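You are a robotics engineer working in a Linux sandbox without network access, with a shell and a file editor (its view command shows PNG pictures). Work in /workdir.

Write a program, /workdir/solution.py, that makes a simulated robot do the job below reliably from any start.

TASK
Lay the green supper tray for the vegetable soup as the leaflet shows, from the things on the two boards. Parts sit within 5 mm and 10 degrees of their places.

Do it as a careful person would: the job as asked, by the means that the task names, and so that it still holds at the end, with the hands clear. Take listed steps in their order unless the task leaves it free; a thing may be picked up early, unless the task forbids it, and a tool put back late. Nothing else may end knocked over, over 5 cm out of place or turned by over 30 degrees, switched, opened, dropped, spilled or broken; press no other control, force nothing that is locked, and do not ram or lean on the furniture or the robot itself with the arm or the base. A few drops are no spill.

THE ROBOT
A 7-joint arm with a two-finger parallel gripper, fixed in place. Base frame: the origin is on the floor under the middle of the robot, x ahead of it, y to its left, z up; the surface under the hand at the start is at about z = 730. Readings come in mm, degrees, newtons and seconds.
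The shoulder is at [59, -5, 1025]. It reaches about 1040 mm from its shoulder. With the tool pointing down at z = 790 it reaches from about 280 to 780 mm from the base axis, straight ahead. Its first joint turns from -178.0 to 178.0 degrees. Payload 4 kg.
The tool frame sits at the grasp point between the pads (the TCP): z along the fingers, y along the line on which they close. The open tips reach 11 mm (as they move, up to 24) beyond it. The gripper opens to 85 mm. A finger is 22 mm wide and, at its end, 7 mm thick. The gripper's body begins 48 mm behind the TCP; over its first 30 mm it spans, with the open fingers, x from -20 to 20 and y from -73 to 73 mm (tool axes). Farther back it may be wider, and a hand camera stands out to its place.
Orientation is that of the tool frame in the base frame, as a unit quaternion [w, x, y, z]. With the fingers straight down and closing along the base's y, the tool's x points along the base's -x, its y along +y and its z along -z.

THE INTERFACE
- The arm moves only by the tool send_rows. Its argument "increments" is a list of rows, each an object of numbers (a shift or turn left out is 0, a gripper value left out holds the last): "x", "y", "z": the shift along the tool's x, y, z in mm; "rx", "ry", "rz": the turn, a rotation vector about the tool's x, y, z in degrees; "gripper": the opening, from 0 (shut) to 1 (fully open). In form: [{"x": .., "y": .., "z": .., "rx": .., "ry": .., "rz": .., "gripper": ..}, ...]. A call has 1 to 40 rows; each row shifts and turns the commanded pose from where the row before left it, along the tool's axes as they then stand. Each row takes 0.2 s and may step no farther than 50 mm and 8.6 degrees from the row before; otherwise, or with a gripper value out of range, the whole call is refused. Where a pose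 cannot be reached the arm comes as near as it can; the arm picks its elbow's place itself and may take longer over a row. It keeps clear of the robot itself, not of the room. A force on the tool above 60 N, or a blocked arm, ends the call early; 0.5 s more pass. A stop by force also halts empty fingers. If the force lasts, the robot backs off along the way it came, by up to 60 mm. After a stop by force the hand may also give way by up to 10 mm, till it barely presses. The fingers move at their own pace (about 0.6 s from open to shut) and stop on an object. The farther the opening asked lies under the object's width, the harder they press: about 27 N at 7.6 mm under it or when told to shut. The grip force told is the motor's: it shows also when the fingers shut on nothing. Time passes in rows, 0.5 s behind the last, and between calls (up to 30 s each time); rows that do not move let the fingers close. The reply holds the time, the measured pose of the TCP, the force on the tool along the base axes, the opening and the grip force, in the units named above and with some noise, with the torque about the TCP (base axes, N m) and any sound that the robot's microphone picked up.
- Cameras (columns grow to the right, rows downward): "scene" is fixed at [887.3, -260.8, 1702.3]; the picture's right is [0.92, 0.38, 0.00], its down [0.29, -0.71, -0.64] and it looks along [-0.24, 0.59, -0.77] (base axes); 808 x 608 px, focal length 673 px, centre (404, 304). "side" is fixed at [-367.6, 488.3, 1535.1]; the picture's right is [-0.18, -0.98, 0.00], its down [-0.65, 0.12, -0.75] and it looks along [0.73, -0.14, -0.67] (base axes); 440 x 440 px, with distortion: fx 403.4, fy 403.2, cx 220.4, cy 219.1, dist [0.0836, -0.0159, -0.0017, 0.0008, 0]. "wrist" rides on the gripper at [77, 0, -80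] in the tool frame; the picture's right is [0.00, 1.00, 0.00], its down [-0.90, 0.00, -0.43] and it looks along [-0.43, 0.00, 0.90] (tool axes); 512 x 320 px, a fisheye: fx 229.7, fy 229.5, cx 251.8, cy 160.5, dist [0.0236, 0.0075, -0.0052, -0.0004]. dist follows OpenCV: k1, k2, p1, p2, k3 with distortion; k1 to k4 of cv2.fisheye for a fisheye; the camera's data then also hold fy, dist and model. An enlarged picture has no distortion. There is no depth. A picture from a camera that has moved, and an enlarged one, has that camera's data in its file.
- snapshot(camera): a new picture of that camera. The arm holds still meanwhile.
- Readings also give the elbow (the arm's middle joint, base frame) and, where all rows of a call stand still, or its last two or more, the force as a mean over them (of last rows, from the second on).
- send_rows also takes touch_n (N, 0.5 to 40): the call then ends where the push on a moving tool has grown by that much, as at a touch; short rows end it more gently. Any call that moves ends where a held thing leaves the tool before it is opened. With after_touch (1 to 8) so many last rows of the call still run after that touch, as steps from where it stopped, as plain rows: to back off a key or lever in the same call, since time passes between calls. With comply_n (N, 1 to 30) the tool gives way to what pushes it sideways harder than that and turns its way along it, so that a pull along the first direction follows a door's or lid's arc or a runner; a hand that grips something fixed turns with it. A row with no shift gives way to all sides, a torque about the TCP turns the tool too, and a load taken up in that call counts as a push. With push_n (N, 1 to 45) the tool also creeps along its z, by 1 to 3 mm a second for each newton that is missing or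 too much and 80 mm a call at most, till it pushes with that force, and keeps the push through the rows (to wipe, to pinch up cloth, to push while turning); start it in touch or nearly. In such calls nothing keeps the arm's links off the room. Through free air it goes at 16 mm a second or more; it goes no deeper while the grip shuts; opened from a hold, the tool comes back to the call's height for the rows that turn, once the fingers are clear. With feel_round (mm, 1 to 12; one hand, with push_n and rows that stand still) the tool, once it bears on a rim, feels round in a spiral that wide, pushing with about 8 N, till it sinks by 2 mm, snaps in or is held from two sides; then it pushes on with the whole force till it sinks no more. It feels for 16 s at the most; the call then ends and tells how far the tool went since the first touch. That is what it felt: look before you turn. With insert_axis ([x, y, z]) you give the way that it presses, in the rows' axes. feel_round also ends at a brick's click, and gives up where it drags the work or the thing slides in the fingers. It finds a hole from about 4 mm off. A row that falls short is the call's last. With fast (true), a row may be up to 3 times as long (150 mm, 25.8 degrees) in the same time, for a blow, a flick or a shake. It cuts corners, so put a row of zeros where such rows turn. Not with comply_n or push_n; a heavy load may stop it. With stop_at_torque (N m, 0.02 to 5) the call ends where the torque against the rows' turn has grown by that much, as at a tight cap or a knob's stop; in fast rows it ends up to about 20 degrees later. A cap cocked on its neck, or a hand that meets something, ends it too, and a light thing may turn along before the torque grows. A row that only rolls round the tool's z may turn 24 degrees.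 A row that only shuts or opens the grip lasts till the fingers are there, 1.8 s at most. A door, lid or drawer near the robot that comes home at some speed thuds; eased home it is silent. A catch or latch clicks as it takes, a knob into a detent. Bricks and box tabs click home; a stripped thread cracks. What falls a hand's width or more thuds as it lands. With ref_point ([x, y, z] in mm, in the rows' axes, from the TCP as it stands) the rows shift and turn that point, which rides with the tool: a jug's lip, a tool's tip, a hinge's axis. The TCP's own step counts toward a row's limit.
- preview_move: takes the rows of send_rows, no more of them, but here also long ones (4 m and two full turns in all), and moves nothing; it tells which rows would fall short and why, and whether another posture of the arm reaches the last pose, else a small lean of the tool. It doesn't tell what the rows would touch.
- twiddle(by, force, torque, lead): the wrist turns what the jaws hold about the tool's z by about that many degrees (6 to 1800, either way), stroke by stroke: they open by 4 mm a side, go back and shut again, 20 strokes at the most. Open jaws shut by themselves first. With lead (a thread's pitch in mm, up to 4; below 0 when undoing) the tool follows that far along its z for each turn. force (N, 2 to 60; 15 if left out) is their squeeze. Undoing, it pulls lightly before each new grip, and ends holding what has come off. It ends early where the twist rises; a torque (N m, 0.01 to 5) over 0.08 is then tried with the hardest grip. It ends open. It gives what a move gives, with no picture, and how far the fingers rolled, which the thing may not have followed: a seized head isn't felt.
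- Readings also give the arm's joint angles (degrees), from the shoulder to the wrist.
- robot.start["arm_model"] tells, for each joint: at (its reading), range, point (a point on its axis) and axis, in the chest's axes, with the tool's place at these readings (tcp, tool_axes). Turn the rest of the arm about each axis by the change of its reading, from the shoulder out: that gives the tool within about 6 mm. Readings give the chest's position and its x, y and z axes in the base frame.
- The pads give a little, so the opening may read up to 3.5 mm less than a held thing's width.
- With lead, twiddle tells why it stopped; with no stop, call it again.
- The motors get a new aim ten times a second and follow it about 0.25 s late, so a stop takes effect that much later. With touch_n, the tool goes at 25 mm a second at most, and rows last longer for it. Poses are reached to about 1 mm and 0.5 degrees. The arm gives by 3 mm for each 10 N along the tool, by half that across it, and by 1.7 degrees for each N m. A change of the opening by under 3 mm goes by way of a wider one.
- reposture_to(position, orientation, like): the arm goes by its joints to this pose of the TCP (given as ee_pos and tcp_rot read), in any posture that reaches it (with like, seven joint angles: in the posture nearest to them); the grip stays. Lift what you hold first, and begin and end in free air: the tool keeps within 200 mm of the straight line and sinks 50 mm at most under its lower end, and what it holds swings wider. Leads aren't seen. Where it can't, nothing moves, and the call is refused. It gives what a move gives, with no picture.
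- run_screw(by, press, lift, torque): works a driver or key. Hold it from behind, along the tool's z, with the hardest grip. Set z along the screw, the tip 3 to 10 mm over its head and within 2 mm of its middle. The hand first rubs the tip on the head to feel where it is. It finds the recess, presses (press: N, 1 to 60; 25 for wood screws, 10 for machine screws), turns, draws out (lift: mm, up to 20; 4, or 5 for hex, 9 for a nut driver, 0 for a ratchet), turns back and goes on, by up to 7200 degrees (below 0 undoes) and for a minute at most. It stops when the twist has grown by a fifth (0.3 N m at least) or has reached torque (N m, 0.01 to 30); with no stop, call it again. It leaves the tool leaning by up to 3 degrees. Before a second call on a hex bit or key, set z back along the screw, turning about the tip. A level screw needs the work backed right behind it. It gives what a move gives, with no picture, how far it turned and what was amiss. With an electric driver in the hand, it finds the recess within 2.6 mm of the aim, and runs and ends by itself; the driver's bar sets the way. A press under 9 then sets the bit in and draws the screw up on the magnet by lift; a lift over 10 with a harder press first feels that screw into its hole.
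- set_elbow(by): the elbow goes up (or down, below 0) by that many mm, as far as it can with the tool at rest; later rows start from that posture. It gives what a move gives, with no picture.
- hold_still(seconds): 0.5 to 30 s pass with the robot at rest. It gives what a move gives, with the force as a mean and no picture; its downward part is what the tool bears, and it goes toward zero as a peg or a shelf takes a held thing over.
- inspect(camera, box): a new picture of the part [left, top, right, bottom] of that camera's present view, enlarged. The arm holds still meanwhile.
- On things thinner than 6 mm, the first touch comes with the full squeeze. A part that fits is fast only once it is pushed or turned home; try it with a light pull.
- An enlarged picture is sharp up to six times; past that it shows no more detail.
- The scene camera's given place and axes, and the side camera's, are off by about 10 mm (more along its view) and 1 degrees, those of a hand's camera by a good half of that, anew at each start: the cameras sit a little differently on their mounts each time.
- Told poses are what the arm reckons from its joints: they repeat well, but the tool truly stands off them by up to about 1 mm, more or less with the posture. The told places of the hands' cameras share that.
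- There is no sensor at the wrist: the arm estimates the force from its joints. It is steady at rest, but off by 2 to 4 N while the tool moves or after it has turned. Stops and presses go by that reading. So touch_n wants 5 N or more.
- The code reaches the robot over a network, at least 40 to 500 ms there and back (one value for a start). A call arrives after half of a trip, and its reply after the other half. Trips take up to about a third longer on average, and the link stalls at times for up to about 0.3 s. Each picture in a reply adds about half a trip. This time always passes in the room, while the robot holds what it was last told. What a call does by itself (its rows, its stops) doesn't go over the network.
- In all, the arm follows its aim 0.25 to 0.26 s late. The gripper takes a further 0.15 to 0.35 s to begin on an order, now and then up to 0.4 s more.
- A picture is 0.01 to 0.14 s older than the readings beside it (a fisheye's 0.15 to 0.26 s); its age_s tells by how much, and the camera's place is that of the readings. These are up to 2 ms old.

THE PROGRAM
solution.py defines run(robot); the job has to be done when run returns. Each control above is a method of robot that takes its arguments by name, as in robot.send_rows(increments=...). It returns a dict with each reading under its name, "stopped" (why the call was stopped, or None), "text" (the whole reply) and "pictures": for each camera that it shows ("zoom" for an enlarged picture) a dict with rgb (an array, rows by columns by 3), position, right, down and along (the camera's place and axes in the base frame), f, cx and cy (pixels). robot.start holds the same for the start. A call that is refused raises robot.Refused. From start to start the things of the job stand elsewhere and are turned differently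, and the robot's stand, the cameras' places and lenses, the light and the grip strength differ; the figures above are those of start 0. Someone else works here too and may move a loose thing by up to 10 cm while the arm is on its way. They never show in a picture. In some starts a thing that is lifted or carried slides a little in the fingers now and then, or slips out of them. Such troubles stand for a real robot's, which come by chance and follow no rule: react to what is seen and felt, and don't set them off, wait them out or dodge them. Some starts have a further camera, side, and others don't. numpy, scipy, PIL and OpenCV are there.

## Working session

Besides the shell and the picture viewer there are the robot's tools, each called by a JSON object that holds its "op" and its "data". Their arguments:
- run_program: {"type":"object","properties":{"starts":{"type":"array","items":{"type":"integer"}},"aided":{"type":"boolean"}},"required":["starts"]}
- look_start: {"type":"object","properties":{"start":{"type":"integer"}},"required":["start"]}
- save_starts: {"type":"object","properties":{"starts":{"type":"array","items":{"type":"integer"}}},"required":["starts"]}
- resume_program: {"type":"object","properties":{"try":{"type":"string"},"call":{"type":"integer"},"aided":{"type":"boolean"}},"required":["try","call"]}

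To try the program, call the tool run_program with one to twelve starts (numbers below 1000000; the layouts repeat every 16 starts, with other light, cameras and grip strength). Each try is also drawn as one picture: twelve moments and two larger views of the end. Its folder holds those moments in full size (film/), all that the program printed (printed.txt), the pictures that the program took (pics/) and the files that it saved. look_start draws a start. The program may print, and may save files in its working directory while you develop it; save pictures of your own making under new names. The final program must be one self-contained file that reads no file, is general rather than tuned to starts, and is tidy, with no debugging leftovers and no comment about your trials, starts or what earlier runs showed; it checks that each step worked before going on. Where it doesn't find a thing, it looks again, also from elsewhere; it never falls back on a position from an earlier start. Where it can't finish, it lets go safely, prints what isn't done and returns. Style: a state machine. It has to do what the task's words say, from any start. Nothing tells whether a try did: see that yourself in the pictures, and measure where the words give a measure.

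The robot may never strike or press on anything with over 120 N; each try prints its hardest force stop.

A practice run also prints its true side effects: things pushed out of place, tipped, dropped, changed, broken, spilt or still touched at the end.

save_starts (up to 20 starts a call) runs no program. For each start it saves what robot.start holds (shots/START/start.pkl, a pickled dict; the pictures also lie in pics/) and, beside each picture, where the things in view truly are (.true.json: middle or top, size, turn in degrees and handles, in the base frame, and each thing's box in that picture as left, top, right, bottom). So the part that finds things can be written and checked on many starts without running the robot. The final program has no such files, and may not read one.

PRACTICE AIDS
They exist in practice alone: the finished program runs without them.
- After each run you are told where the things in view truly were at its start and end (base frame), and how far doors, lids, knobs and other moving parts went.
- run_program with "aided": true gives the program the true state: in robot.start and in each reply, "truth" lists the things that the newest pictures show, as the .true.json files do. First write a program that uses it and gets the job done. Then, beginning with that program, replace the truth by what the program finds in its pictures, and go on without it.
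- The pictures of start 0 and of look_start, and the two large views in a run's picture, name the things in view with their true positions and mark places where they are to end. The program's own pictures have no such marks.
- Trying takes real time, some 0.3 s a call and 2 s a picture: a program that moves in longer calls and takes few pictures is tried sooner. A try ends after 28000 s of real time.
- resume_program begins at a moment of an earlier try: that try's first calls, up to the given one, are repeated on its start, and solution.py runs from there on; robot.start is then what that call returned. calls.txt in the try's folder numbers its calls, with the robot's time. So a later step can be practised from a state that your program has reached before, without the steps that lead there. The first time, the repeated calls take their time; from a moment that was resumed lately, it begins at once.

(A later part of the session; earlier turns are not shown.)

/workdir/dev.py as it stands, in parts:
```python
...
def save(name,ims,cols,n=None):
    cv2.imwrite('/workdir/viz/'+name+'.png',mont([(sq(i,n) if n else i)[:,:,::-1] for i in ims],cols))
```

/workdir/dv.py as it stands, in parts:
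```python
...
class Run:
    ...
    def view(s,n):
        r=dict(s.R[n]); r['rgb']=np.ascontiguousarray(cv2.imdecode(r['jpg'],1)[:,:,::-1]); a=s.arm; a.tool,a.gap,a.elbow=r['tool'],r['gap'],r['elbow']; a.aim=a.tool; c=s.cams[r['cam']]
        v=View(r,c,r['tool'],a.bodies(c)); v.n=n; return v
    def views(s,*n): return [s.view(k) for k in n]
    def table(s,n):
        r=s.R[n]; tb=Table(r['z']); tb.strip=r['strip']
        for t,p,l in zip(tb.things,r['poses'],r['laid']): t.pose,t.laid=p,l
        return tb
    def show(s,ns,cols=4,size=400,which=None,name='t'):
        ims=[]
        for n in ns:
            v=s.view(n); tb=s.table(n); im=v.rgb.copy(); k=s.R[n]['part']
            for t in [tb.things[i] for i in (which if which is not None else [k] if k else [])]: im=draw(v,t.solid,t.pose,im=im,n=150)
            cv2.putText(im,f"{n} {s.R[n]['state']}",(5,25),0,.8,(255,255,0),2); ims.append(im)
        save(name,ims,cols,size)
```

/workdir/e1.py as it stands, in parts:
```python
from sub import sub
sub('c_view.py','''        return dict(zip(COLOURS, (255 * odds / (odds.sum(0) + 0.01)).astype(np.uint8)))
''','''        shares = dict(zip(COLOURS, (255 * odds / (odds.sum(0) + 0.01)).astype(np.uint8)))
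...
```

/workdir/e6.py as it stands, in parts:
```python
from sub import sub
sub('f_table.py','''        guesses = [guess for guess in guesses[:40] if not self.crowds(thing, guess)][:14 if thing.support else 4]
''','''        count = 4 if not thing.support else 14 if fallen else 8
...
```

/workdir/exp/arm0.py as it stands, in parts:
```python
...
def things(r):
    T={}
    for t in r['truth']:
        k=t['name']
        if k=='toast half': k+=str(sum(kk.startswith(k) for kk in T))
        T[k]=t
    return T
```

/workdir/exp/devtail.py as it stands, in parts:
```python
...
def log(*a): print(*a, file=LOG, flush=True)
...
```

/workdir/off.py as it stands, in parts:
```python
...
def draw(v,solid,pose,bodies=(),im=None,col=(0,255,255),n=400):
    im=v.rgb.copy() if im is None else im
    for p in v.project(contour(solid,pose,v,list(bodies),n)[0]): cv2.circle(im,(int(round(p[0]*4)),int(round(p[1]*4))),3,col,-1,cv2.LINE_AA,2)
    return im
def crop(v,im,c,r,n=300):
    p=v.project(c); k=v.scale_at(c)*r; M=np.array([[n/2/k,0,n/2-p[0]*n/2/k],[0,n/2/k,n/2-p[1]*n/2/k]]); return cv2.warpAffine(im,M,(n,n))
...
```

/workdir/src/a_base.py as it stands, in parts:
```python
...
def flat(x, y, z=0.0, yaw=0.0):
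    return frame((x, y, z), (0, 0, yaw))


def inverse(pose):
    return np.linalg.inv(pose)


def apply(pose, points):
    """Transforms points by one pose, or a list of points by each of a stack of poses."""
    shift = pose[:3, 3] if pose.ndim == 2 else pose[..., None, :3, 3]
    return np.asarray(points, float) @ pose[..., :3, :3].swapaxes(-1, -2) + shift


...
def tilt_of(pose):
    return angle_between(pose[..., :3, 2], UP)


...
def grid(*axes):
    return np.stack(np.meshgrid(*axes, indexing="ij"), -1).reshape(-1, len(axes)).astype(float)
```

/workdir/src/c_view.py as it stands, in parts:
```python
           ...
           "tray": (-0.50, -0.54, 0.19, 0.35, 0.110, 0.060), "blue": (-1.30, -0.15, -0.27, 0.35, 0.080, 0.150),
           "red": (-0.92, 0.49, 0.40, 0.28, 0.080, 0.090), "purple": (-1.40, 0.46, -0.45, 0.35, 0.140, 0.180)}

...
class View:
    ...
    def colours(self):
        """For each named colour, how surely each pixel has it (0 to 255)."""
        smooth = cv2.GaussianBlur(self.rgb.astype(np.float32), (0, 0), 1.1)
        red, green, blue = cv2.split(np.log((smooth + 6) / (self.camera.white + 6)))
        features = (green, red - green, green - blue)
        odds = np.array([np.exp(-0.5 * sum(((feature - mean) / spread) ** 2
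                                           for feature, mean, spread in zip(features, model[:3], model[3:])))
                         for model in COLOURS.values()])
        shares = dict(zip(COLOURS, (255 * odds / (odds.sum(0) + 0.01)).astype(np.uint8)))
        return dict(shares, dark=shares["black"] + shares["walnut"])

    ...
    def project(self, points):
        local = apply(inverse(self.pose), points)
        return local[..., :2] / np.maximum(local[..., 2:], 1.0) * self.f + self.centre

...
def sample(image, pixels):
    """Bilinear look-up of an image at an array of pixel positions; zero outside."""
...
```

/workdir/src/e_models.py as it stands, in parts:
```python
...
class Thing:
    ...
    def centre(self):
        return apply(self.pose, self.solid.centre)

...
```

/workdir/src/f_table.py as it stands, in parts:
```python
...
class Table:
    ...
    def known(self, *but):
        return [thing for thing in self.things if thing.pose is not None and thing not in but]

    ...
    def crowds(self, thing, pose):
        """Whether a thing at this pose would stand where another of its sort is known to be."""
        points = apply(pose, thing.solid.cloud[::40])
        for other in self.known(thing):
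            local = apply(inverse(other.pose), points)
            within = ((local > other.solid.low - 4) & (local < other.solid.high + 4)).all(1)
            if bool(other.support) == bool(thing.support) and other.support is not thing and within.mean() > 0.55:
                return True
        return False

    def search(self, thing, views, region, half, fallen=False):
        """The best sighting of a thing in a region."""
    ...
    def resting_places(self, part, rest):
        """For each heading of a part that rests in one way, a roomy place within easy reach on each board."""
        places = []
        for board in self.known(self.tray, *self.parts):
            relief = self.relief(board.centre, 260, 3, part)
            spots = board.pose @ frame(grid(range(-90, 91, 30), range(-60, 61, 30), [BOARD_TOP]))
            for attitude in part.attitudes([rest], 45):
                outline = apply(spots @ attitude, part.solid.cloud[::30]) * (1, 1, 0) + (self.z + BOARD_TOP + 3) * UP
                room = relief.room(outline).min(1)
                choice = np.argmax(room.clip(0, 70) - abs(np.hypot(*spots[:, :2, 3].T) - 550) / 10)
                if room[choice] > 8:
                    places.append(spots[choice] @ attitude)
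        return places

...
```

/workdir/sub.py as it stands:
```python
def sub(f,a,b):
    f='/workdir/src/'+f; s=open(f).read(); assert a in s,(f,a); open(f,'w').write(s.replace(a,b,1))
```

{"op": "run_program", "data": {"starts": [42], "aided": true}}

```text
start 42: the program ran to its end; ended at 864 s after 440 calls; force stops 0; side effects: none; picture: runs/017_start42/film.png
truly, at the start (base frame, mm): green supper tray middle [484.0, -46.0, 738.0], turned -89.0 degrees; cruet block middle [628.0, -343.0, 750.0], turned -139.0 degrees; olive oil cruet middle [487.0, -260.0, 797.0], turned -90.0 degrees; salt pot middle [426.0, -555.0, 760.0], turned -5.0 degrees; pepper pot middle [353.0, -297.0, 761.0], turned 152.0 degrees; almond oil cruet middle [568.0, -468.0, 797.0], turned 48.0 degrees; yellow saucer middle [620.0, 368.0, 746.0], turned 77.0 degrees; yellow bowl middle [472.0, 200.0, 766.0], turned 164.0 degrees; toast rack middle [500.0, 380.0, 754.0], turned -173.0 degrees; toast half middle [407.0, -448.0, 768.0], turned -90.0 degrees; toast half middle [443.0, -448.0, 768.0], turned -90.0 degrees; toast half middle [479.0, -448.0, 768.0], turned -90.0 degrees; yellow spoon middle [432.0, 344.0, 750.0], turned -86.0 degrees; beech board middle [492.0, -370.0, 742.0], turned -90.0 degrees; soup bowl middle [493.0, -667.0, 758.0], turned -84.0 degrees
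truly, at the end (base frame, mm): green supper tray middle [484.0, -46.0, 738.0], turned -89.0 degrees; cruet block middle [628.0, -343.0, 750.0], turned -139.0 degrees; olive oil cruet middle [487.0, -260.0, 797.0], turned -90.0 degrees; salt pot middle [426.0, -555.0, 760.0], turned -5.0 degrees; pepper pot middle [353.0, -297.0, 761.0], turned 152.0 degrees; almond oil cruet middle [567.0, -468.0, 797.0], turned 48.0 degrees; yellow saucer middle [620.0, 368.0, 746.0], turned 77.0 degrees; yellow bowl middle [472.0, 199.0, 766.0], turned 164.0 degrees; toast rack middle [457.0, -144.0, 749.0], turned 91.0 degrees; toast half middle [481.0, -144.0, 769.0], turned -89.0 degrees; toast half middle [413.0, -426.0, 760.0], turned -84.0 degrees; toast half middle [431.0, -146.0, 769.0], turned -90.0 degrees; yellow spoon middle [432.0, 344.0, 750.0], turned -86.0 degrees; bread slice middle [761.0, -93.0, 769.0]; bread plate middle [745.0, -85.0, 749.0], turned -90.0 degrees; bread slice middle [768.0, -53.0, 760.0]
gave up the toast was not found within reach
The tray is laid.
real 1608 {'survey': 1, 'inspect': 14, 'grasp': 8, 'put_back': 2, 'lost': 4, 'search': 9, 'release': 3, 'review': 1}
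```

```bash
cd /workdir; grep -n "^[A-Z]\|=>\|search\|stopped" runs/017_start42/log.txt | cut -c1-230 | sed -n 12,200p
```

```text
37:      search toast rack sup 0.54 fill 0.83 seen 4.9 [-420.5   -3.3   24.2] tilt 0
38:      search toast sup 0.52 fill 0.63 seen 5.5 [407.5 -42.4  37.4] tilt 0
39:      search toast sup 0.53 fill 0.66 seen 5.5 [406.5  -6.9  37.2] tilt 0
40:      search toast sup 0.51 fill 0.56 seen 5.5 [408.3 -78.   37.2] tilt 0
41:      search spoon sup 0.79 fill 0.81 seen 5.0 [-382.4  -69.8   22. ] tilt 0
42:  => survey CHOOSE cpu 33.2 z 731.4 
56:CHOOSE  t34.6
57:  => choose INSPECT cpu 0.0  
58:INSPECT toast rack t34.6
68:  => inspect APPROACH cpu 1.1 cost 0.7 lean 15 strain 0.0 at [-420.9   -3.1    9. ] tilt 0 grip [0.  0.  8.8] TRUE err [ 0.  -0.2  1.6] yaw -0.2 tilt 0
69:APPROACH toast rack t67.8
76:  => approach GRASP cpu 0.2  TRUE err [-0.1 -0.   1.5] yaw -0.3 tilt 0
77:GRASP toast rack t74.3
81:  => grasp LIFT cpu 0.0  
82:LIFT toast rack t80.6
92:  => lift PUT_BACK cpu 0.4 hold change [ 7.8  0.5 24.8] [-0.4 -0.4 -0.1] support  TRUE err [-0.3 -0.3  1.7] yaw 0.1 tilt 0
93:PUT_BACK toast rack t82.3
94:    f 9 t84.9 z 65 err [ 0.2  0.  32. ] [-0.  -0.  -0.1] F [-0.2, 1.3, -0.7] gap 0.0 j [-9 20 73 40] {'touch_n': 7} stopped in row 1: the held thing left the tool; the commanded pose is  
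95:  => put_back LOST cpu 0.0  
96:LOST toast rack t84.9
98:  => lost SEARCH cpu 0.0  
99:SEARCH toast rack t86.3
108:      search toast rack sup 0.52 fill 0.86 seen 5.0 [-422.1   -2.5   24.1] tilt 0
112:  => search CHOOSE cpu 0.8  
113:CHOOSE toast rack t98.4
114:  => choose INSPECT cpu 0.0  
115:INSPECT toast rack t98.4
125:  => inspect APPROACH cpu 1.0 cost 0.7 lean 15 strain 0.0 at [-423.    -2.6    9. ] tilt 0 grip [0.  0.  8.8] TRUE err [-0.4 -0.2  1.6] yaw 0.3 tilt 0
126:APPROACH toast rack t104.3
133:  => approach GRASP cpu 0.2  TRUE err [-0.3 -0.2  1.7] yaw 0.2 tilt 0
134:GRASP toast rack t110.8
138:  => grasp LIFT cpu 0.0  
139:LIFT toast rack t117.1
146:  => lift CARRY cpu 0.3 hold change [-0.2  0.2  0.4] [ 0.  -0.1 -0. ] support  TRUE err [-0.4  0.5  0.9] yaw 0.2 tilt 0
147:CARRY toast rack t118.6
149:  => carry ALIGN cpu 0.1  
150:ALIGN toast rack t126.7
159:  => align ALIGN cpu 0.4 hold change [ 0.  -0.  -0.2] [-0.1  0.2 -0. ] support TRUE err [0.6 0.1 0.5] yaw 0.4 tilt 0 TRUE err [0.3 0.3 1.2] yaw 0.5 tilt 0
160:ALIGN toast rack t130.7
168:  => align LOWER cpu 0.3 hold change [ 0.3  0.  -0. ] [-0.1  0.2 -0.1] support TRUE err [0.6 0.1 0.5] yaw 0.4 tilt 0 TRUE err [-0.1  0.6  0.2] yaw 0.5 tilt 0
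169:LOWER toast rack t133.3
170:    f 7 t135.3 z 34 err [0.2 0.3 7.5] [ 0.  -0.2 -0.2] F [1.2, -0.3, 0.3] gap 51.9 j [13 -6 54 24] {'touch_n': 6} stopped in row 6: the force on the tool changed by as much as was aske 
171:  => lower RELEASE cpu 0.0  
172:RELEASE toast rack t135.3
175:  => release VERIFY cpu 0.0  
176:VERIFY toast rack t138.7
185:  => verify CHOOSE cpu 0.3 offset [1.  0.4] [0.7 0.6 0.1] TRUE err [ 0.3 -0.1  0.4] yaw -0.5 tilt 0
186:CHOOSE toast rack t141.8
187:  => choose INSPECT cpu 0.0  
188:INSPECT toast t141.8
201:  => inspect APPROACH cpu 1.0 cost 0.2 lean 0 strain 0.0 at [407.6 -42.6   9. ] tilt 0 grip [ 0.  0. 36.] TRUE err [-0.   0.2  1. ] yaw 0.2 tilt 0
202:APPROACH toast t148.6
209:  => approach GRASP cpu 0.2  TRUE err [ 0.2 -0.1  1. ] yaw 0.0 tilt 0
210:GRASP toast t154.1
214:  => grasp LIFT cpu 0.0  
215:LIFT toast t160.4
221:  => lift CARRY cpu 0.2 hold change [-0.4  0.  -0.2] [ 0.3  0.1 -0.1] support  TRUE err [ 0.3 -1.   1.7] yaw 0.1 tilt 0
224:DROP toast [333.  -45.9  93.2]
228:LOST toast t171.5
230:  => lost SEARCH cpu 0.0  
231:SEARCH toast t172.9
240:      search toast sup 0.12 fill 0.18 seen 3.1 [432.3 -44.9  41. ] tilt 22
261:      search toast sup 0.31 fill 0.41 seen 3.7 [402.6 -88.   37.4] tilt 21
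268:  => search CHOOSE cpu 4.3  
269:CHOOSE toast t214.5
270:  => choose INSPECT cpu 0.0  
271:INSPECT toast t214.5
283:  => inspect APPROACH cpu 1.1 cost 6.5 lean 23 strain 0.0 at [406.7 -97.5   8.3] tilt 19 grip [-18.    0.   53.3] TRUE err [-9.5  1.  -1.2] yaw -1.3 tilt 0
284:APPROACH toast t224.4
291:  => approach GRASP cpu 0.1  TRUE err [-8.5  1.3 -1.5] yaw -1.1 tilt 0
292:GRASP toast t231.1
296:  => grasp LIFT cpu 0.0  
297:LIFT toast t236.7
302:  => lift CARRY cpu 0.1 hold change [-4.9 -0.7  2.9] [ 0.7  5.8 -2. ] support  TRUE err [-8.9  5.8 -5. ] yaw 0.6 tilt 2
303:CARRY toast t238.9
305:  => carry ALIGN cpu 0.0  
306:ALIGN toast t243.8
319:    f 7 t249.9 z 136 err [-0.7  0.5 24.9] [-0.  -0.1 -0. ] F [-0.4, -0.3, 1.5] gap 12.1 j [ -3 -22  65 -46] {'touch_n': 8} stopped in row 4: the force on the tool changed by as much as was aske 
321:  => align ALIGN cpu 0.6 hold change [ 12.5  -1.2 -26.3] [-0.1 41.3 -2.6] support TRUE err [-0.1  0.3  0.6] yaw -0.5 tilt 0 TRUE err [-6.7 -6.6 23.8] yaw 0.9 tilt 15
322:ALIGN toast t251.1
335:    f 8 t256.7 z 137 err [ 0.2  0.2 24.6] [ 0.  -0.1  0.2] F [0.4, 2.1, 1.6] gap 12.1 j [ -3 -23  65 -46] {'touch_n': 8} stopped in row 5: the force on the tool changed by as much as was aske 
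337:  => align ALIGN cpu 0.7 hold change [ 13.3  -0.8 -26.3] [-0.1 41.4 -2.5] support TRUE err [0.1 1.2 0.7] yaw -0.4 tilt 0 TRUE err [ -6.7 -19.   15.9] yaw -0.5 tilt 41
338:ALIGN toast t257.8
351:    f 8 t262.6 z 136 err [-0.3 -0.2 24.4] [0.2 0.3 0.1] F [-1.9, 0.6, 2.2] gap 12.1 j [ -2 -23  64 -46] {'touch_n': 8} stopped in row 5: the force on the tool changed by as much as was aske 
353:  => align ALIGN cpu 0.7 hold change [ 12.9  -0.8 -26.1] [-0.1 41.4 -2.4] support TRUE err [0.3 1.  0.7] yaw -0.5 tilt 0 TRUE err [ -5.9 -18.6  15.9] yaw -0.7 tilt 41
354:ALIGN toast t263.8
366:  => align PUT_BACK cpu 0.6 hold change [ 10.3  -0.6 -28.2] [ 0.9 76.4 -2.5] support TRUE err [-0.1  1.2  0.7] yaw -0.5 tilt 0 TRUE err [ -6.3 -17.7  19. ] yaw -0.9 tilt 41
367:PUT_BACK toast t263.8
369:    f 22 t274.3 z 99 err [ 0.8 -1.1 21.4] [ 0.  -0.1 -0.1] F [-1.3, -0.9, -1.2] gap 12.1 j [ 17  10  59 -52] {'touch_n': 7} stopped in row 19: the force on the tool changed by as much as was ask 
372:  => put_back INSPECT cpu 0.1  
373:INSPECT toast t277.4
379:      search toast sup 0.27 fill 0.47 seen 0.8 [443.9 -83.4  35.9] tilt 12
385:  => inspect INSPECT cpu 1.4  TRUE err [ -4.6 -33.2  -0.7] yaw -2.0 tilt 0
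386:INSPECT toast t283.7
392:      search toast sup 0.26 fill 0.44 seen 2.0 [327.1 -33.1  13.5] tilt 89
398:  => inspect APPROACH cpu 1.9 cost 3.9 lean 13 strain 0.0 at [441.8 -88.4   8. ] tilt 13 grip [ 0.   0.  53.3] TRUE err [ -4.3 -34.6  -0.6] yaw -0.4 tilt 0
399:APPROACH toast t291.6
406:  => approach GRASP cpu 0.2  TRUE err [ -3.7 -35.1  -2.4] yaw 0.2 tilt 0
407:GRASP toast t297.8
411:  => grasp LIFT cpu 0.0  
412:LIFT toast t303.3
421:  => lift CARRY cpu 0.3 hold change [ 0.  -0.  -0.4] [-0.1 -0.1  0.2] support  TRUE err [ -3.9 -35.7  -1.5] yaw -0.9 tilt 0
422:CARRY toast t305.5
424:  => carry ALIGN cpu 0.0  
425:ALIGN toast t311.5
439:  => align ALIGN cpu 0.7 hold change [ 0.1  0.  -0.5] [ 0.  -0.3  0.1] support TRUE err [0.  0.5 0.6] yaw -0.5 tilt 0 TRUE err [ -3.1 -35.2   2.1] yaw 0.7 tilt 12
440:ALIGN toast t315.8
454:  => align ALIGN cpu 0.6 hold change [14.  -2.5 -9.7] [ 3.6  3.9 -0.6] support TRUE err [0.1 0.2 0.5] yaw -0.6 tilt 0 TRUE err [ -0.1 -46.3  14. ] yaw 2.2 tilt 12
455:ALIGN toast t320.2
470:  => align LOWER cpu 0.7 hold change [14.1 -2.6 -9.6] [ 3.5  3.8 -0.7] support TRUE err [0.2 0.4 0.7] yaw -0.5 tilt 0 TRUE err [ -0.6 -46.9  10.1] yaw 1.7 tilt 6
471:LOWER toast t325.0
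472:    f 15 t326.9 z 104 err [-0.5 -0.2 34. ] [-0.  -0.  -0.1] F [-0.6, 1.5, 1.3] gap 11.7 j [ 16   4  43 -81] {'touch_n': 6} stopped in row 6: the force on the tool changed by as much as was aske 
474:  => lower ALIGN cpu 0.0  
475:ALIGN toast t328.1
489:  => align ALIGN cpu 0.7 hold change [ 0.3 -3.8 -3.9] [ 6.4  4.9 -0.1] support TRUE err [ 0.3 -0.3  0.6] yaw -0.3 tilt 0 TRUE err [  0.7 -35.    3. ] yaw 1.8 tilt 5
490:ALIGN toast t332.0
502:  => align CARRY cpu 0.7 hold change [-29.5  -5.5  -6. ] [ 7.9  4.2 -0.2] support TRUE err [ 0.3 -0.2  0.6] yaw -0.3 tilt 0 TRUE err [ 1.9 -5.2 -1.8] yaw 2.2 tilt 3
503:CARRY toast t332.0
505:  => carry ALIGN cpu 0.0  
506:ALIGN toast t335.4
517:  => align ALIGN cpu 0.6 hold change [-33.2  -3.9  -8. ] [7.6 6.8 1.2] support TRUE err [ 0.2 -0.5  0.6] yaw -0.2 tilt 0 TRUE err [ 1.3 -1.1  0.2] yaw 0.5 tilt 3
518:ALIGN toast t339.8
528:  => align LOWER cpu 0.6 hold change [-33.4  -3.8  -8.1] [7.6 6.9 1.4] support TRUE err [ 0.6 -1.   0.5] yaw -0.4 tilt 0 TRUE err [ 0.9 -0.6 -0. ] yaw 0.4 tilt 1
529:LOWER toast t342.5
530:    f 15 t346.4 z 85 err [-0.  -0.7  5.9] [-0.1 -0.2 -0.3] F [0.9, 0.1, 2.1] gap 11.7 j [ 14   1  48 -71] {'touch_n': 6} stopped in row 15: the force on the tool changed by as much as was ask 
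531:  => lower RELEASE cpu 0.0  
532:RELEASE toast t346.4
535:  => release VERIFY cpu 0.0  
536:VERIFY toast t349.3
547:  => verify CHOOSE cpu 0.5 offset [1.6 0.6] [-0.4 -1.5  0.2] TRUE err [-0.2 -0.1  0.3] yaw -0.6 tilt 0
548:CHOOSE toast t351.9
549:  => choose INSPECT cpu 0.0  
550:INSPECT toast t351.9
564:      search toast sup 0.15 fill 0.12 seen 2.1 [413.8  33.1  28. ] tilt 82
565:  => inspect APPROACH cpu 1.6 cost 0.6 lean 0 strain 0.0 at [406.7  -7.3   8.9] tilt 0 grip [ 0.  0. 36.] TRUE err [0.3 0.3 1. ] yaw -0.3 tilt 0
566:APPROACH toast t357.9
573:  => approach GRASP cpu 0.2  TRUE err [0.2 0.1 1. ] yaw -0.3 tilt 0
574:GRASP toast t364.9
578:  => grasp LIFT cpu 0.0  
579:LIFT toast t370.5
586:  => lift CARRY cpu 0.3 hold change [ 0.2 -0.4  0.5] [ 0.9  0.1 -0.3] support  TRUE err [-0.  -0.8  1.3] yaw 0.2 tilt 1
589:DROP toast [263.9 -63.9  69.3]
593:LOST toast t382.6
595:  => lost SEARCH cpu 0.0  
596:SEARCH toast t384.0
605:      search toast sup 0.52 fill 0.66 seen 5.0 [263.4 -65.2  37.3] tilt 0
614:      search toast sup 0.17 fill 0.41 seen 2.5 [296.6 -54.3  17.6] tilt 33
615:  => search CHOOSE cpu 2.6  
616:CHOOSE toast t394.8
617:  => choose INSPECT cpu 0.0  
618:INSPECT toast t394.8
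632:      search toast sup 0.20 fill 0.48 seen 1.5 [280.4 -57.3  24.1] tilt 47
633:  => inspect APPROACH cpu 1.7 cost 0.2 lean 15 strain 0.0 at [263.8 -65.3   8.9] tilt 0 grip [ 0.   0.  38.8] TRUE err [ 0.2 -0.6  1. ] yaw -0.1 tilt 0
634:APPROACH toast t403.0
641:  => approach GRASP cpu 0.2  TRUE err [ 0.2 -0.5  1. ] yaw -0.1 tilt 0
642:GRASP toast t409.5
646:  => grasp LIFT cpu 0.0  
647:LIFT toast t415.1
654:  => lift CARRY cpu 0.3 hold change [-0.1  0.2  0.5] [ 0.4 -0.  -0.2] support  TRUE err [-0.2 -0.1  1.3] yaw 0.1 tilt 0
655:CARRY toast t417.3
657:  => carry ALIGN cpu 0.0  
658:ALIGN toast t421.4
667:      search toast rack sup 0.39 fill 0.42 seen 1.7 [104.4 -35.1  18.1] tilt 0
670:  => align ALIGN cpu 2.1 hold change [-0.3 -0.1  0. ] [ 0.5 -0.  -0.1] support TRUE err [-0.1 -0.5  0.5] yaw -0.4 tilt 0 TRUE err [ 0.2 -0.   1.1] yaw 0.4 tilt 0
671:ALIGN toast t427.1
680:      search toast rack sup 0.39 fill 0.35 seen 1.6 [104.4 -35.   18.2] tilt 0
682:  => align LOWER cpu 1.4 hold change [-0.2  0.1  0.1] [ 0.5  0.  -0.1] support TRUE err [ 0.  -0.8  0.5] yaw -0.6 tilt 0 TRUE err [ 0.4 -0.2  1.6] yaw 0.4 tilt 1
683:LOWER toast t430.7
684:    f 15 t434.4 z 74 err [-0.3 -0.5  7.3] [0. 0. 0.] F [-0.7, -0.6, 1.0] gap 10.9 j [ 10 -25  48 -38] {'touch_n': 6} stopped in row 15: the force on the tool changed by as much as was ask 
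685:  => lower RELEASE cpu 0.0  
686:RELEASE toast t434.4
689:  => release VERIFY cpu 0.0  
690:VERIFY toast t437.3
702:  => verify CHOOSE cpu 0.5 offset [1.  0.4] [0.9 0.3 0. ] TRUE err [0.5 0.5 0.3] yaw 0.2 tilt 0
703:CHOOSE toast t440.7
704:  => choose INSPECT cpu 0.0  
705:INSPECT toast t440.7
711:      search toast sup 0.42 fill 0.66 seen 3.0 [327.6 -32.   13.2] tilt 91
717:  => inspect INSPECT cpu 1.5  TRUE err [ 0.3 -1.   0.5] yaw -0.2 tilt 90
718:INSPECT toast t446.3
724:      search toast sup 0.38 fill 0.43 seen 3.0 [327.4 -32.3  13.2] tilt 91
730:  => inspect APPROACH cpu 212.5 cost 7.2 lean 45 strain 0.0 at [319.  -59.7  13.7] tilt 91 grip [-14.   -4.3  28. ] ASIDE [ 633.7 -117.8   56.8] 90 TRUE err [-0.  -0.8  0.6] yaw -0.3 tilt 90
731:APPROACH toast t479.5
737:  => approach GRASP cpu 0.1  TRUE err [ 0.  -0.5  0.5] yaw -0.4 tilt 90
738:GRASP toast t514.8
743:  => grasp LIFT cpu 0.0  
744:LIFT toast t521.9
754:  => lift CARRY cpu 0.5 hold change [-1.1  0.4  0.2] [ 0.3 -0.3 -0. ] support  TRUE err [0.4 0.2 0.5] yaw 0.4 tilt 90
757:DROP toast [ 368.7 -107.7   73.2]
```

View /workdir/runs/017_start42/film.png

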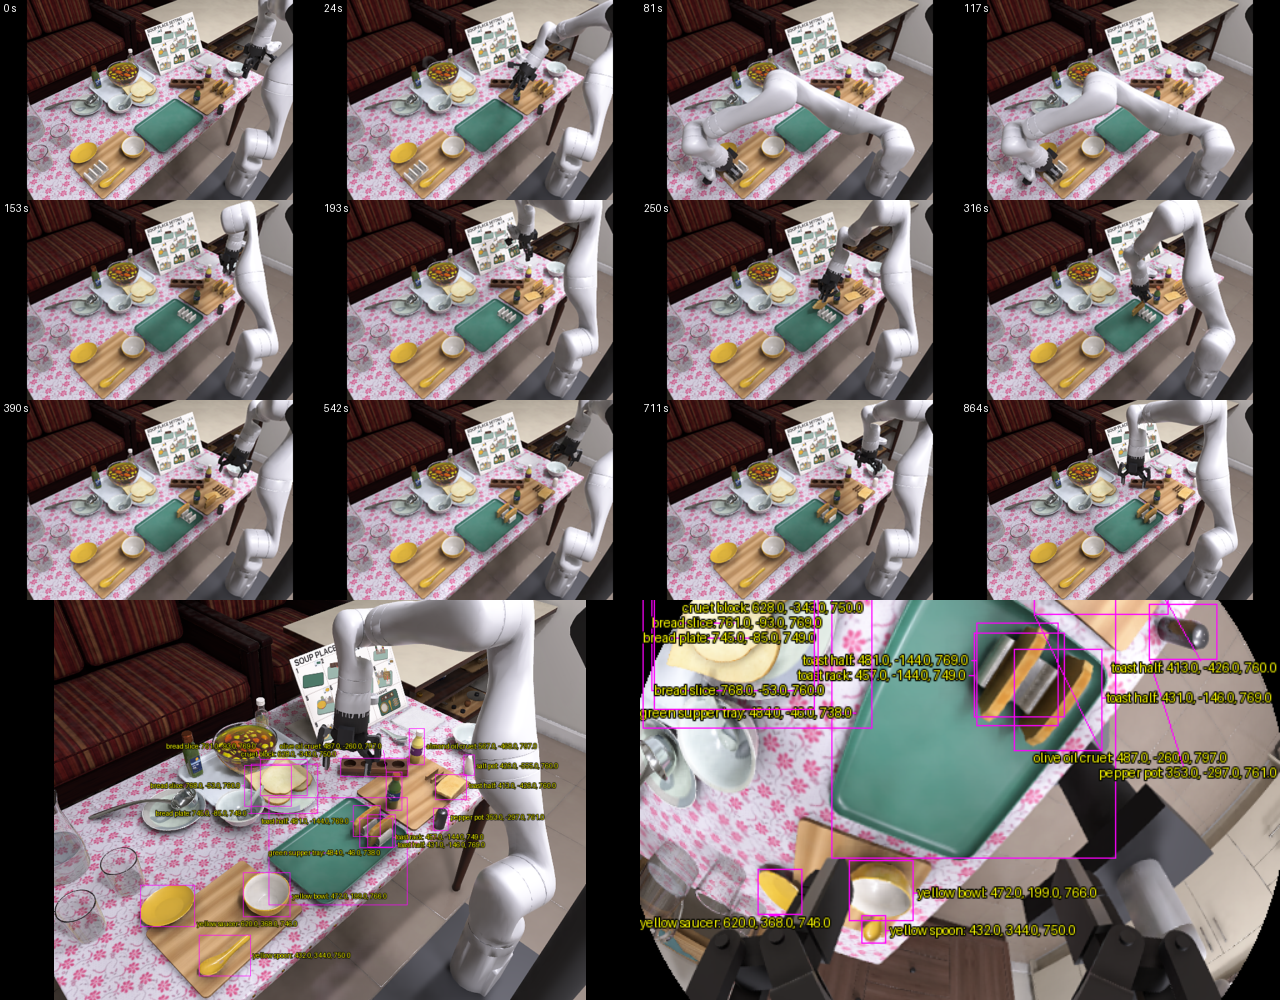

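```bash
cd /workdir && grep -n "^[A-Z]\|=>\|search\|stopped" runs/017_start42/log.txt | cut -c1-200 | sed -n 201,260p; sed -n 228,262p runs/017_start42/log.txt | grep pic | tr '\n' ' '; cat > t2.py <<'EOF'
from dv import *
r=Run('017_start42')
ns=[i for i,x in enumerate(r.R) if x['state']=='search']
print(ns)
r.show(ns[5:10]+ns[-45:-42],4,450,which=[])
EOF
python3 t2.py
```

```text
761:LOST toast t533.2
763:  => lost SEARCH cpu 0.0  
764:SEARCH toast t534.5
775:      search toast sup 0.33 fill 0.40 seen 4.0 [386.3 -73.5  29. ] tilt 90
781:  => search CHOOSE cpu 1.2  
782:CHOOSE toast t546.5
783:  => choose INSPECT cpu 0.0  
784:INSPECT toast t546.5
790:      search toast sup 0.28 fill 0.14 seen 2.7 [386.6 -73.7  32.2] tilt 92
791:  => inspect SEARCH cpu 106.1  TRUE err [-0.5  0.2  0.4] yaw -0.4 tilt 90
792:SEARCH toast t581.5
800:      search toast sup 0.28 fill 0.27 seen 4.0 [386.7 -73.2  29.4] tilt 93
821:      search toast sup 0.27 fill 0.23 seen 5.1 [386.3 -73.4  29.9] tilt 87
827:  => search CHOOSE cpu 4.6  
828:CHOOSE toast t627.3
829:  => choose INSPECT cpu 0.0  
830:INSPECT toast t627.3
836:      search toast sup 0.29 fill 0.15 seen 2.6 [386.7 -73.7  32.3] tilt 92
837:  => inspect SEARCH cpu 107.8  TRUE err [-0.4  0.2  1.3] yaw 0.1 tilt 90
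838:SEARCH toast t663.8
847:      search toast sup 0.31 fill 0.38 seen 5.0 [386.2 -73.6  29.2] tilt 91
853:  => search CHOOSE cpu 1.5  
854:CHOOSE toast t675.9
855:  => choose INSPECT cpu 0.0  
856:INSPECT toast t675.9
862:      search toast sup 0.28 fill 0.14 seen 2.7 [386.8 -74.   32.4] tilt 92
863:  => inspect SEARCH cpu 98.5  TRUE err [-0.6  0.3  0.6] yaw -0.4 tilt 90
864:SEARCH toast t710.6
874:      search toast sup 0.27 fill 0.24 seen 6.0 [386.  -73.2  31.8] tilt 90
895:      search toast sup 0.28 fill 0.22 seen 5.1 [386.6 -73.3  29.6] tilt 87
901:  => search CHOOSE cpu 4.8  
902:CHOOSE toast t757.5
903:  => choose INSPECT cpu 0.0  
904:INSPECT toast t757.5
910:      search toast sup 0.28 fill 0.09 seen 2.5 [386.6 -73.8  32.2] tilt 92
911:  => inspect SEARCH cpu 102.6  TRUE err [-0.3 -0.1  0.9] yaw 0.1 tilt 90
912:SEARCH toast t794.8
922:      search toast sup 0.13 fill 0.18 seen 6.0 [388.1 -73.2  30.5] tilt 101
943:      search toast sup 0.27 fill 0.20 seen 5.1 [386.4 -73.4  29.8] tilt 87
944:  => search SEARCH cpu 4.3  
945:SEARCH toast t843.7
946:  => search GIVE_UP cpu 0.0  
947:GIVE_UP toast t843.7
949:  => give_up END cpu 0.0  
950:SKIP the toast was not found within reach
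951:CHOOSE toast t847.4
952:  => choose REVIEW cpu 0.0  
953:REVIEW toast t847.4
990:  => review END cpu 2.1 [1.6 1. ] [0.9 0.2] [0.8 0.3] 
    pic 50 wrist     pic 51 scene     pic 52 wrist     pic 53 side     pic 54 wrist     pic 55 wrist     pic 56 scene     pic 57 scene     pic 58 scene     pic 59 side     pic 60 side     pic 61 side     pic 62 wrist     pic 63 wrist     pic 64 wrist     pic 65 wrist     pic 66 wrist     pic 67 wrist [24, 25, 26, 27, 28, 50, 51, 52, 53, 54, 55, 56, 57, 58, 59, 60, 61, 62, 63, 64, 65, 66, 67, 121, 122, 123, 124, 125, 152, 153, 154, 155, 159, 160, 161, 162, 163, 164, 165, 166, 167, 168, 169, 170, 171, 172, 173, 174, 175, 179, 180, 181, 182, 183, 187, 188, 189, 190, 191, 192, 193, 194, 195, 196, 197, 198, 199, 200, 201, 202, 203, 204, 205, 209, 210, 211, 212, 213, 214, 215, 216, 217, 218, 219, 220, 221, 222, 223, 224, 225, 226, 227]
```

View /workdir/viz/t.png

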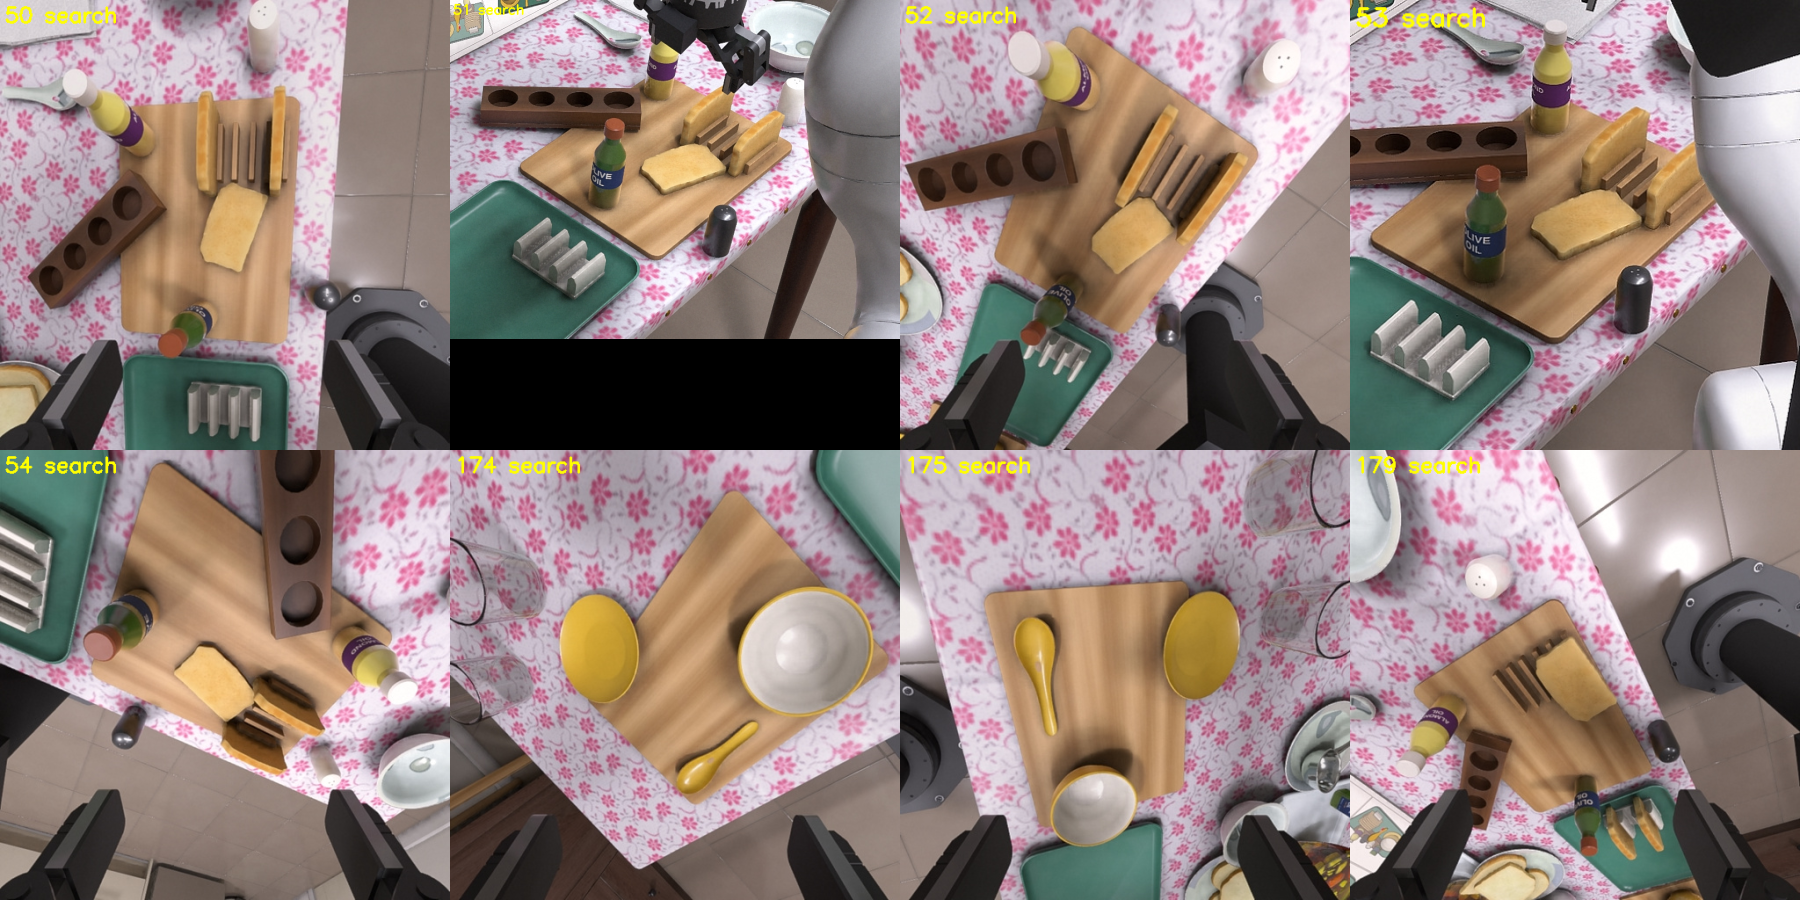

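```bash
cd /workdir && cat > t2.py <<'EOF'
from dv import *
np.set_printoptions(precision=3)
r=Run('017_start42')
n=[i for i,x in enumerate(r.R) if x['state']=='approach' and x['part']==13][0]
tb=r.table(n+1); p=tb.things[13]; P=p.pose; print(n,apply(inverse(tb.strip),p.centre))
def feat(v,pts):
    sm=cv2.GaussianBlur(v.rgb.astype(np.float32),(0,0),1.1); R,G,B=np.log((sample(sm,v.project(pts))+6)/(v.camera.white+6)).T
    F=np.c_[G,R-G,G-B]; return np.r_[np.median(F,0),F.std(0)]
up=np.sign(P[2,1])
face=apply(P,grid(np.arange(-35,36,4),[5.3*up],np.arange(8,48,4)))
wood=apply(tb.strip,grid(np.arange(280,360,5),np.arange(10,50,5),[9]))
ims=[]
for k in [50,51,52,53,54,n-3,n-2,n-1,n]:
    v=r.view(k); print(k,v.camera.name,'face',feat(v,face),'wood',feat(v,wood), v.camera.white.round())
    if k in (50,52,n-3,n): ims.append(crop(v,draw(v,p.solid,P,n=100),p.centre,65,450)); ims.append(crop(v,np.dstack([v.colours['toast'],v.colours['wood'],v.colours['yellow']]),p.centre,130,450))
save('t',ims,4,450)
EOF
python3 t2.py
```

```text
148 [327.434 -32.769  63.52 ]
50 wrist face [-0.132  0.132  0.519  0.193  0.02   0.046] wood [-0.373  0.156  0.371  0.074  0.016  0.018] [218. 200. 216.]
51 scene face [-0.468  0.193  0.454  0.283  0.034  0.095] wood [-0.307  0.15   0.415  0.168  0.173  0.11 ] [213. 200. 218.]
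52 wrist face [-0.284  0.16   0.537  0.188  0.021  0.091] wood [-0.582  0.182  0.383  0.1    0.022  0.017] [218. 200. 216.]
53 side face [-0.578  0.195  0.471  0.242  0.029  0.087] wood [-0.571  0.181  0.418  0.171  0.143  0.059] [209. 193. 210.]
54 wrist face [-0.093  0.135  0.466  0.505  0.067  0.146] wood [-0.163  0.134  0.297  0.064  0.012  0.012] [218. 200. 216.]
145 wrist face [-0.421  0.154  0.447  0.392  0.045  0.092] wood [-0.312  0.163  0.402  0.073  0.018  0.029] [218. 200. 216.]
146 scene face [-0.488  0.187  0.426  0.375  0.037  0.046] wood [-0.264  0.153  0.406  0.188  0.186  0.128] [213. 200. 218.]
147 side face [-0.445  0.185  0.426  0.374  0.04   0.041] wood [-0.271  0.155  0.403  0.17   0.163  0.119] [209. 193. 210.]
148 wrist face [-0.585 -0.035  0.134  0.286  0.152  0.275] wood [-0.195  0.164  0.404  0.233  0.03   0.038] [218. 200. 216.]
```

View /workdir/viz/t.png

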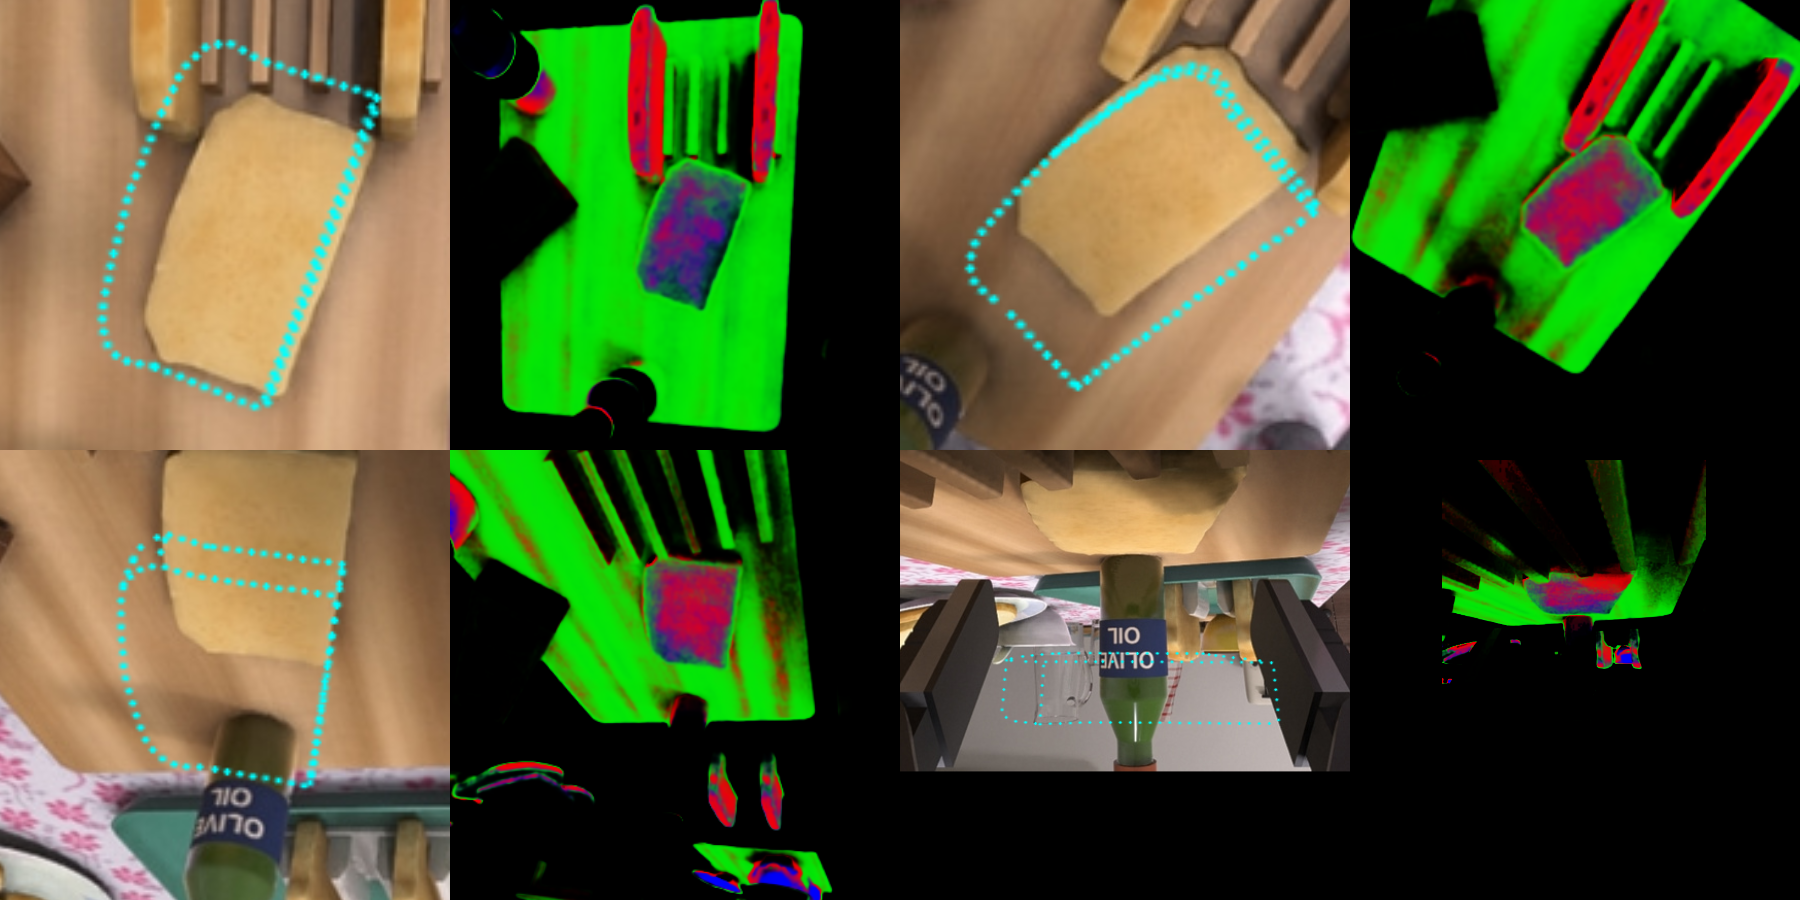

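```bash
cd /workdir && cat > ed.py <<'EOF'
from sub import sub
sub('c_view.py','''"purple": (-1.40, 0.46, -0.45, 0.35, 0.140, 0.180)}''','''"purple": (-1.40, 0.46, -0.45, 0.35, 0.140, 0.180),
           "crumb": (-0.15, 0.14, 0.53, 0.22, 0.030, 0.055)}''')
sub('c_view.py','''dark=shares["black"] + shares["walnut"])''','''dark=shares["black"] + shares["walnut"], toast=shares["toast"] + shares["crumb"])''')
sub('f_table.py','''        for board in self.known(self.tray, *self.parts):
''','''        for board in filter(self.known().count, self.boards):
''')
sub('f_table.py','''            within = ((local > other.solid.low - 4) & (local < other.solid.high + 4)).all(1)
            if bool(other.support) == bool(thing.support) and other.support is not thing and within.mean() > 0.55:
                return True
''','''            depths = np.minimum(local - other.solid.low, other.solid.high - local).min(1)
            if other.name == thing.name and (depths > 1).mean() > 0.1:
                return True
            if bool(other.support) == bool(thing.support) and other.support is not thing and np.median(depths) > -4:
                return True
''')
EOF
python3 ed.py; cat > t2.py <<'EOF'
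from dv import *
r=Run('017_start42')
def tr(n,tb,c):
    T=[t for t in r.R[n]['truth'] if t['name']=='toast half']; t=min(T,key=lambda t:np.linalg.norm(t['centre']-c)); return c-t['centre'],t['tilt']
ims=[]
for ns,k,fallen in [([50,51,52,53,54],11,1),(range(55,68),11,1),([152,153,154,155],13,1),([156,157,158],13,1),([159,160,161,162],13,1),([179,180,181,182,183],13,1)]:
    ns=list(ns); tb=r.table(ns[0]); p=tb.things[k]; V=r.views(*ns); t=time.time()
    s=tb.search(p,V,flat(*p.centre[:2],tb.z),(190,190),True); c=apply(s.pose,p.solid.centre)
    print(ns[0],f'{time.time()-t:.1f}s sup {s.support:.2f} fill {s.fill:.2f} seen {s.seen:.1f}',apply(inverse(tb.strip),c),round(tilt_of(s.pose)),tr(ns[0],tb,c))
    v=V[0]; ims.append(crop(v,draw(v,p.solid,s.pose,n=100),c,65,500))
save('t',ims,3,500)
EOF
python3 t2.py
```

```text
50 1.1s sup 0.48 fill 0.74 seen 5.0 [327.  -32.   13.2] 91 (array([ 0.3, -0.4,  0.5]), 90)
55 1.3s sup 0.49 fill 0.75 seen 5.9 [326.9 -31.9  13.3] 91 (array([ 0.4, -0.3,  0.7]), 90)
152 0.8s sup 0.49 fill 0.73 seen 4.0 [386.3 -73.5  29. ] 90 (array([-0.5,  0.2,  0.4]), 90)
156 0.7s sup 0.39 fill 0.65 seen 2.7 [386.4 -73.4  30.4] 85 (array([-0.4,  0.1,  1.7]), 90)
159 0.8s sup 0.44 fill 0.69 seen 4.0 [386.7 -73.3  29.2] 92 (array([-0.2, -0.2,  0.6]), 90)
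179 0.9s sup 0.45 fill 0.73 seen 5.0 [386.2 -73.7  29.3] 90 (array([-0.6,  0.3,  0.6]), 90)
```

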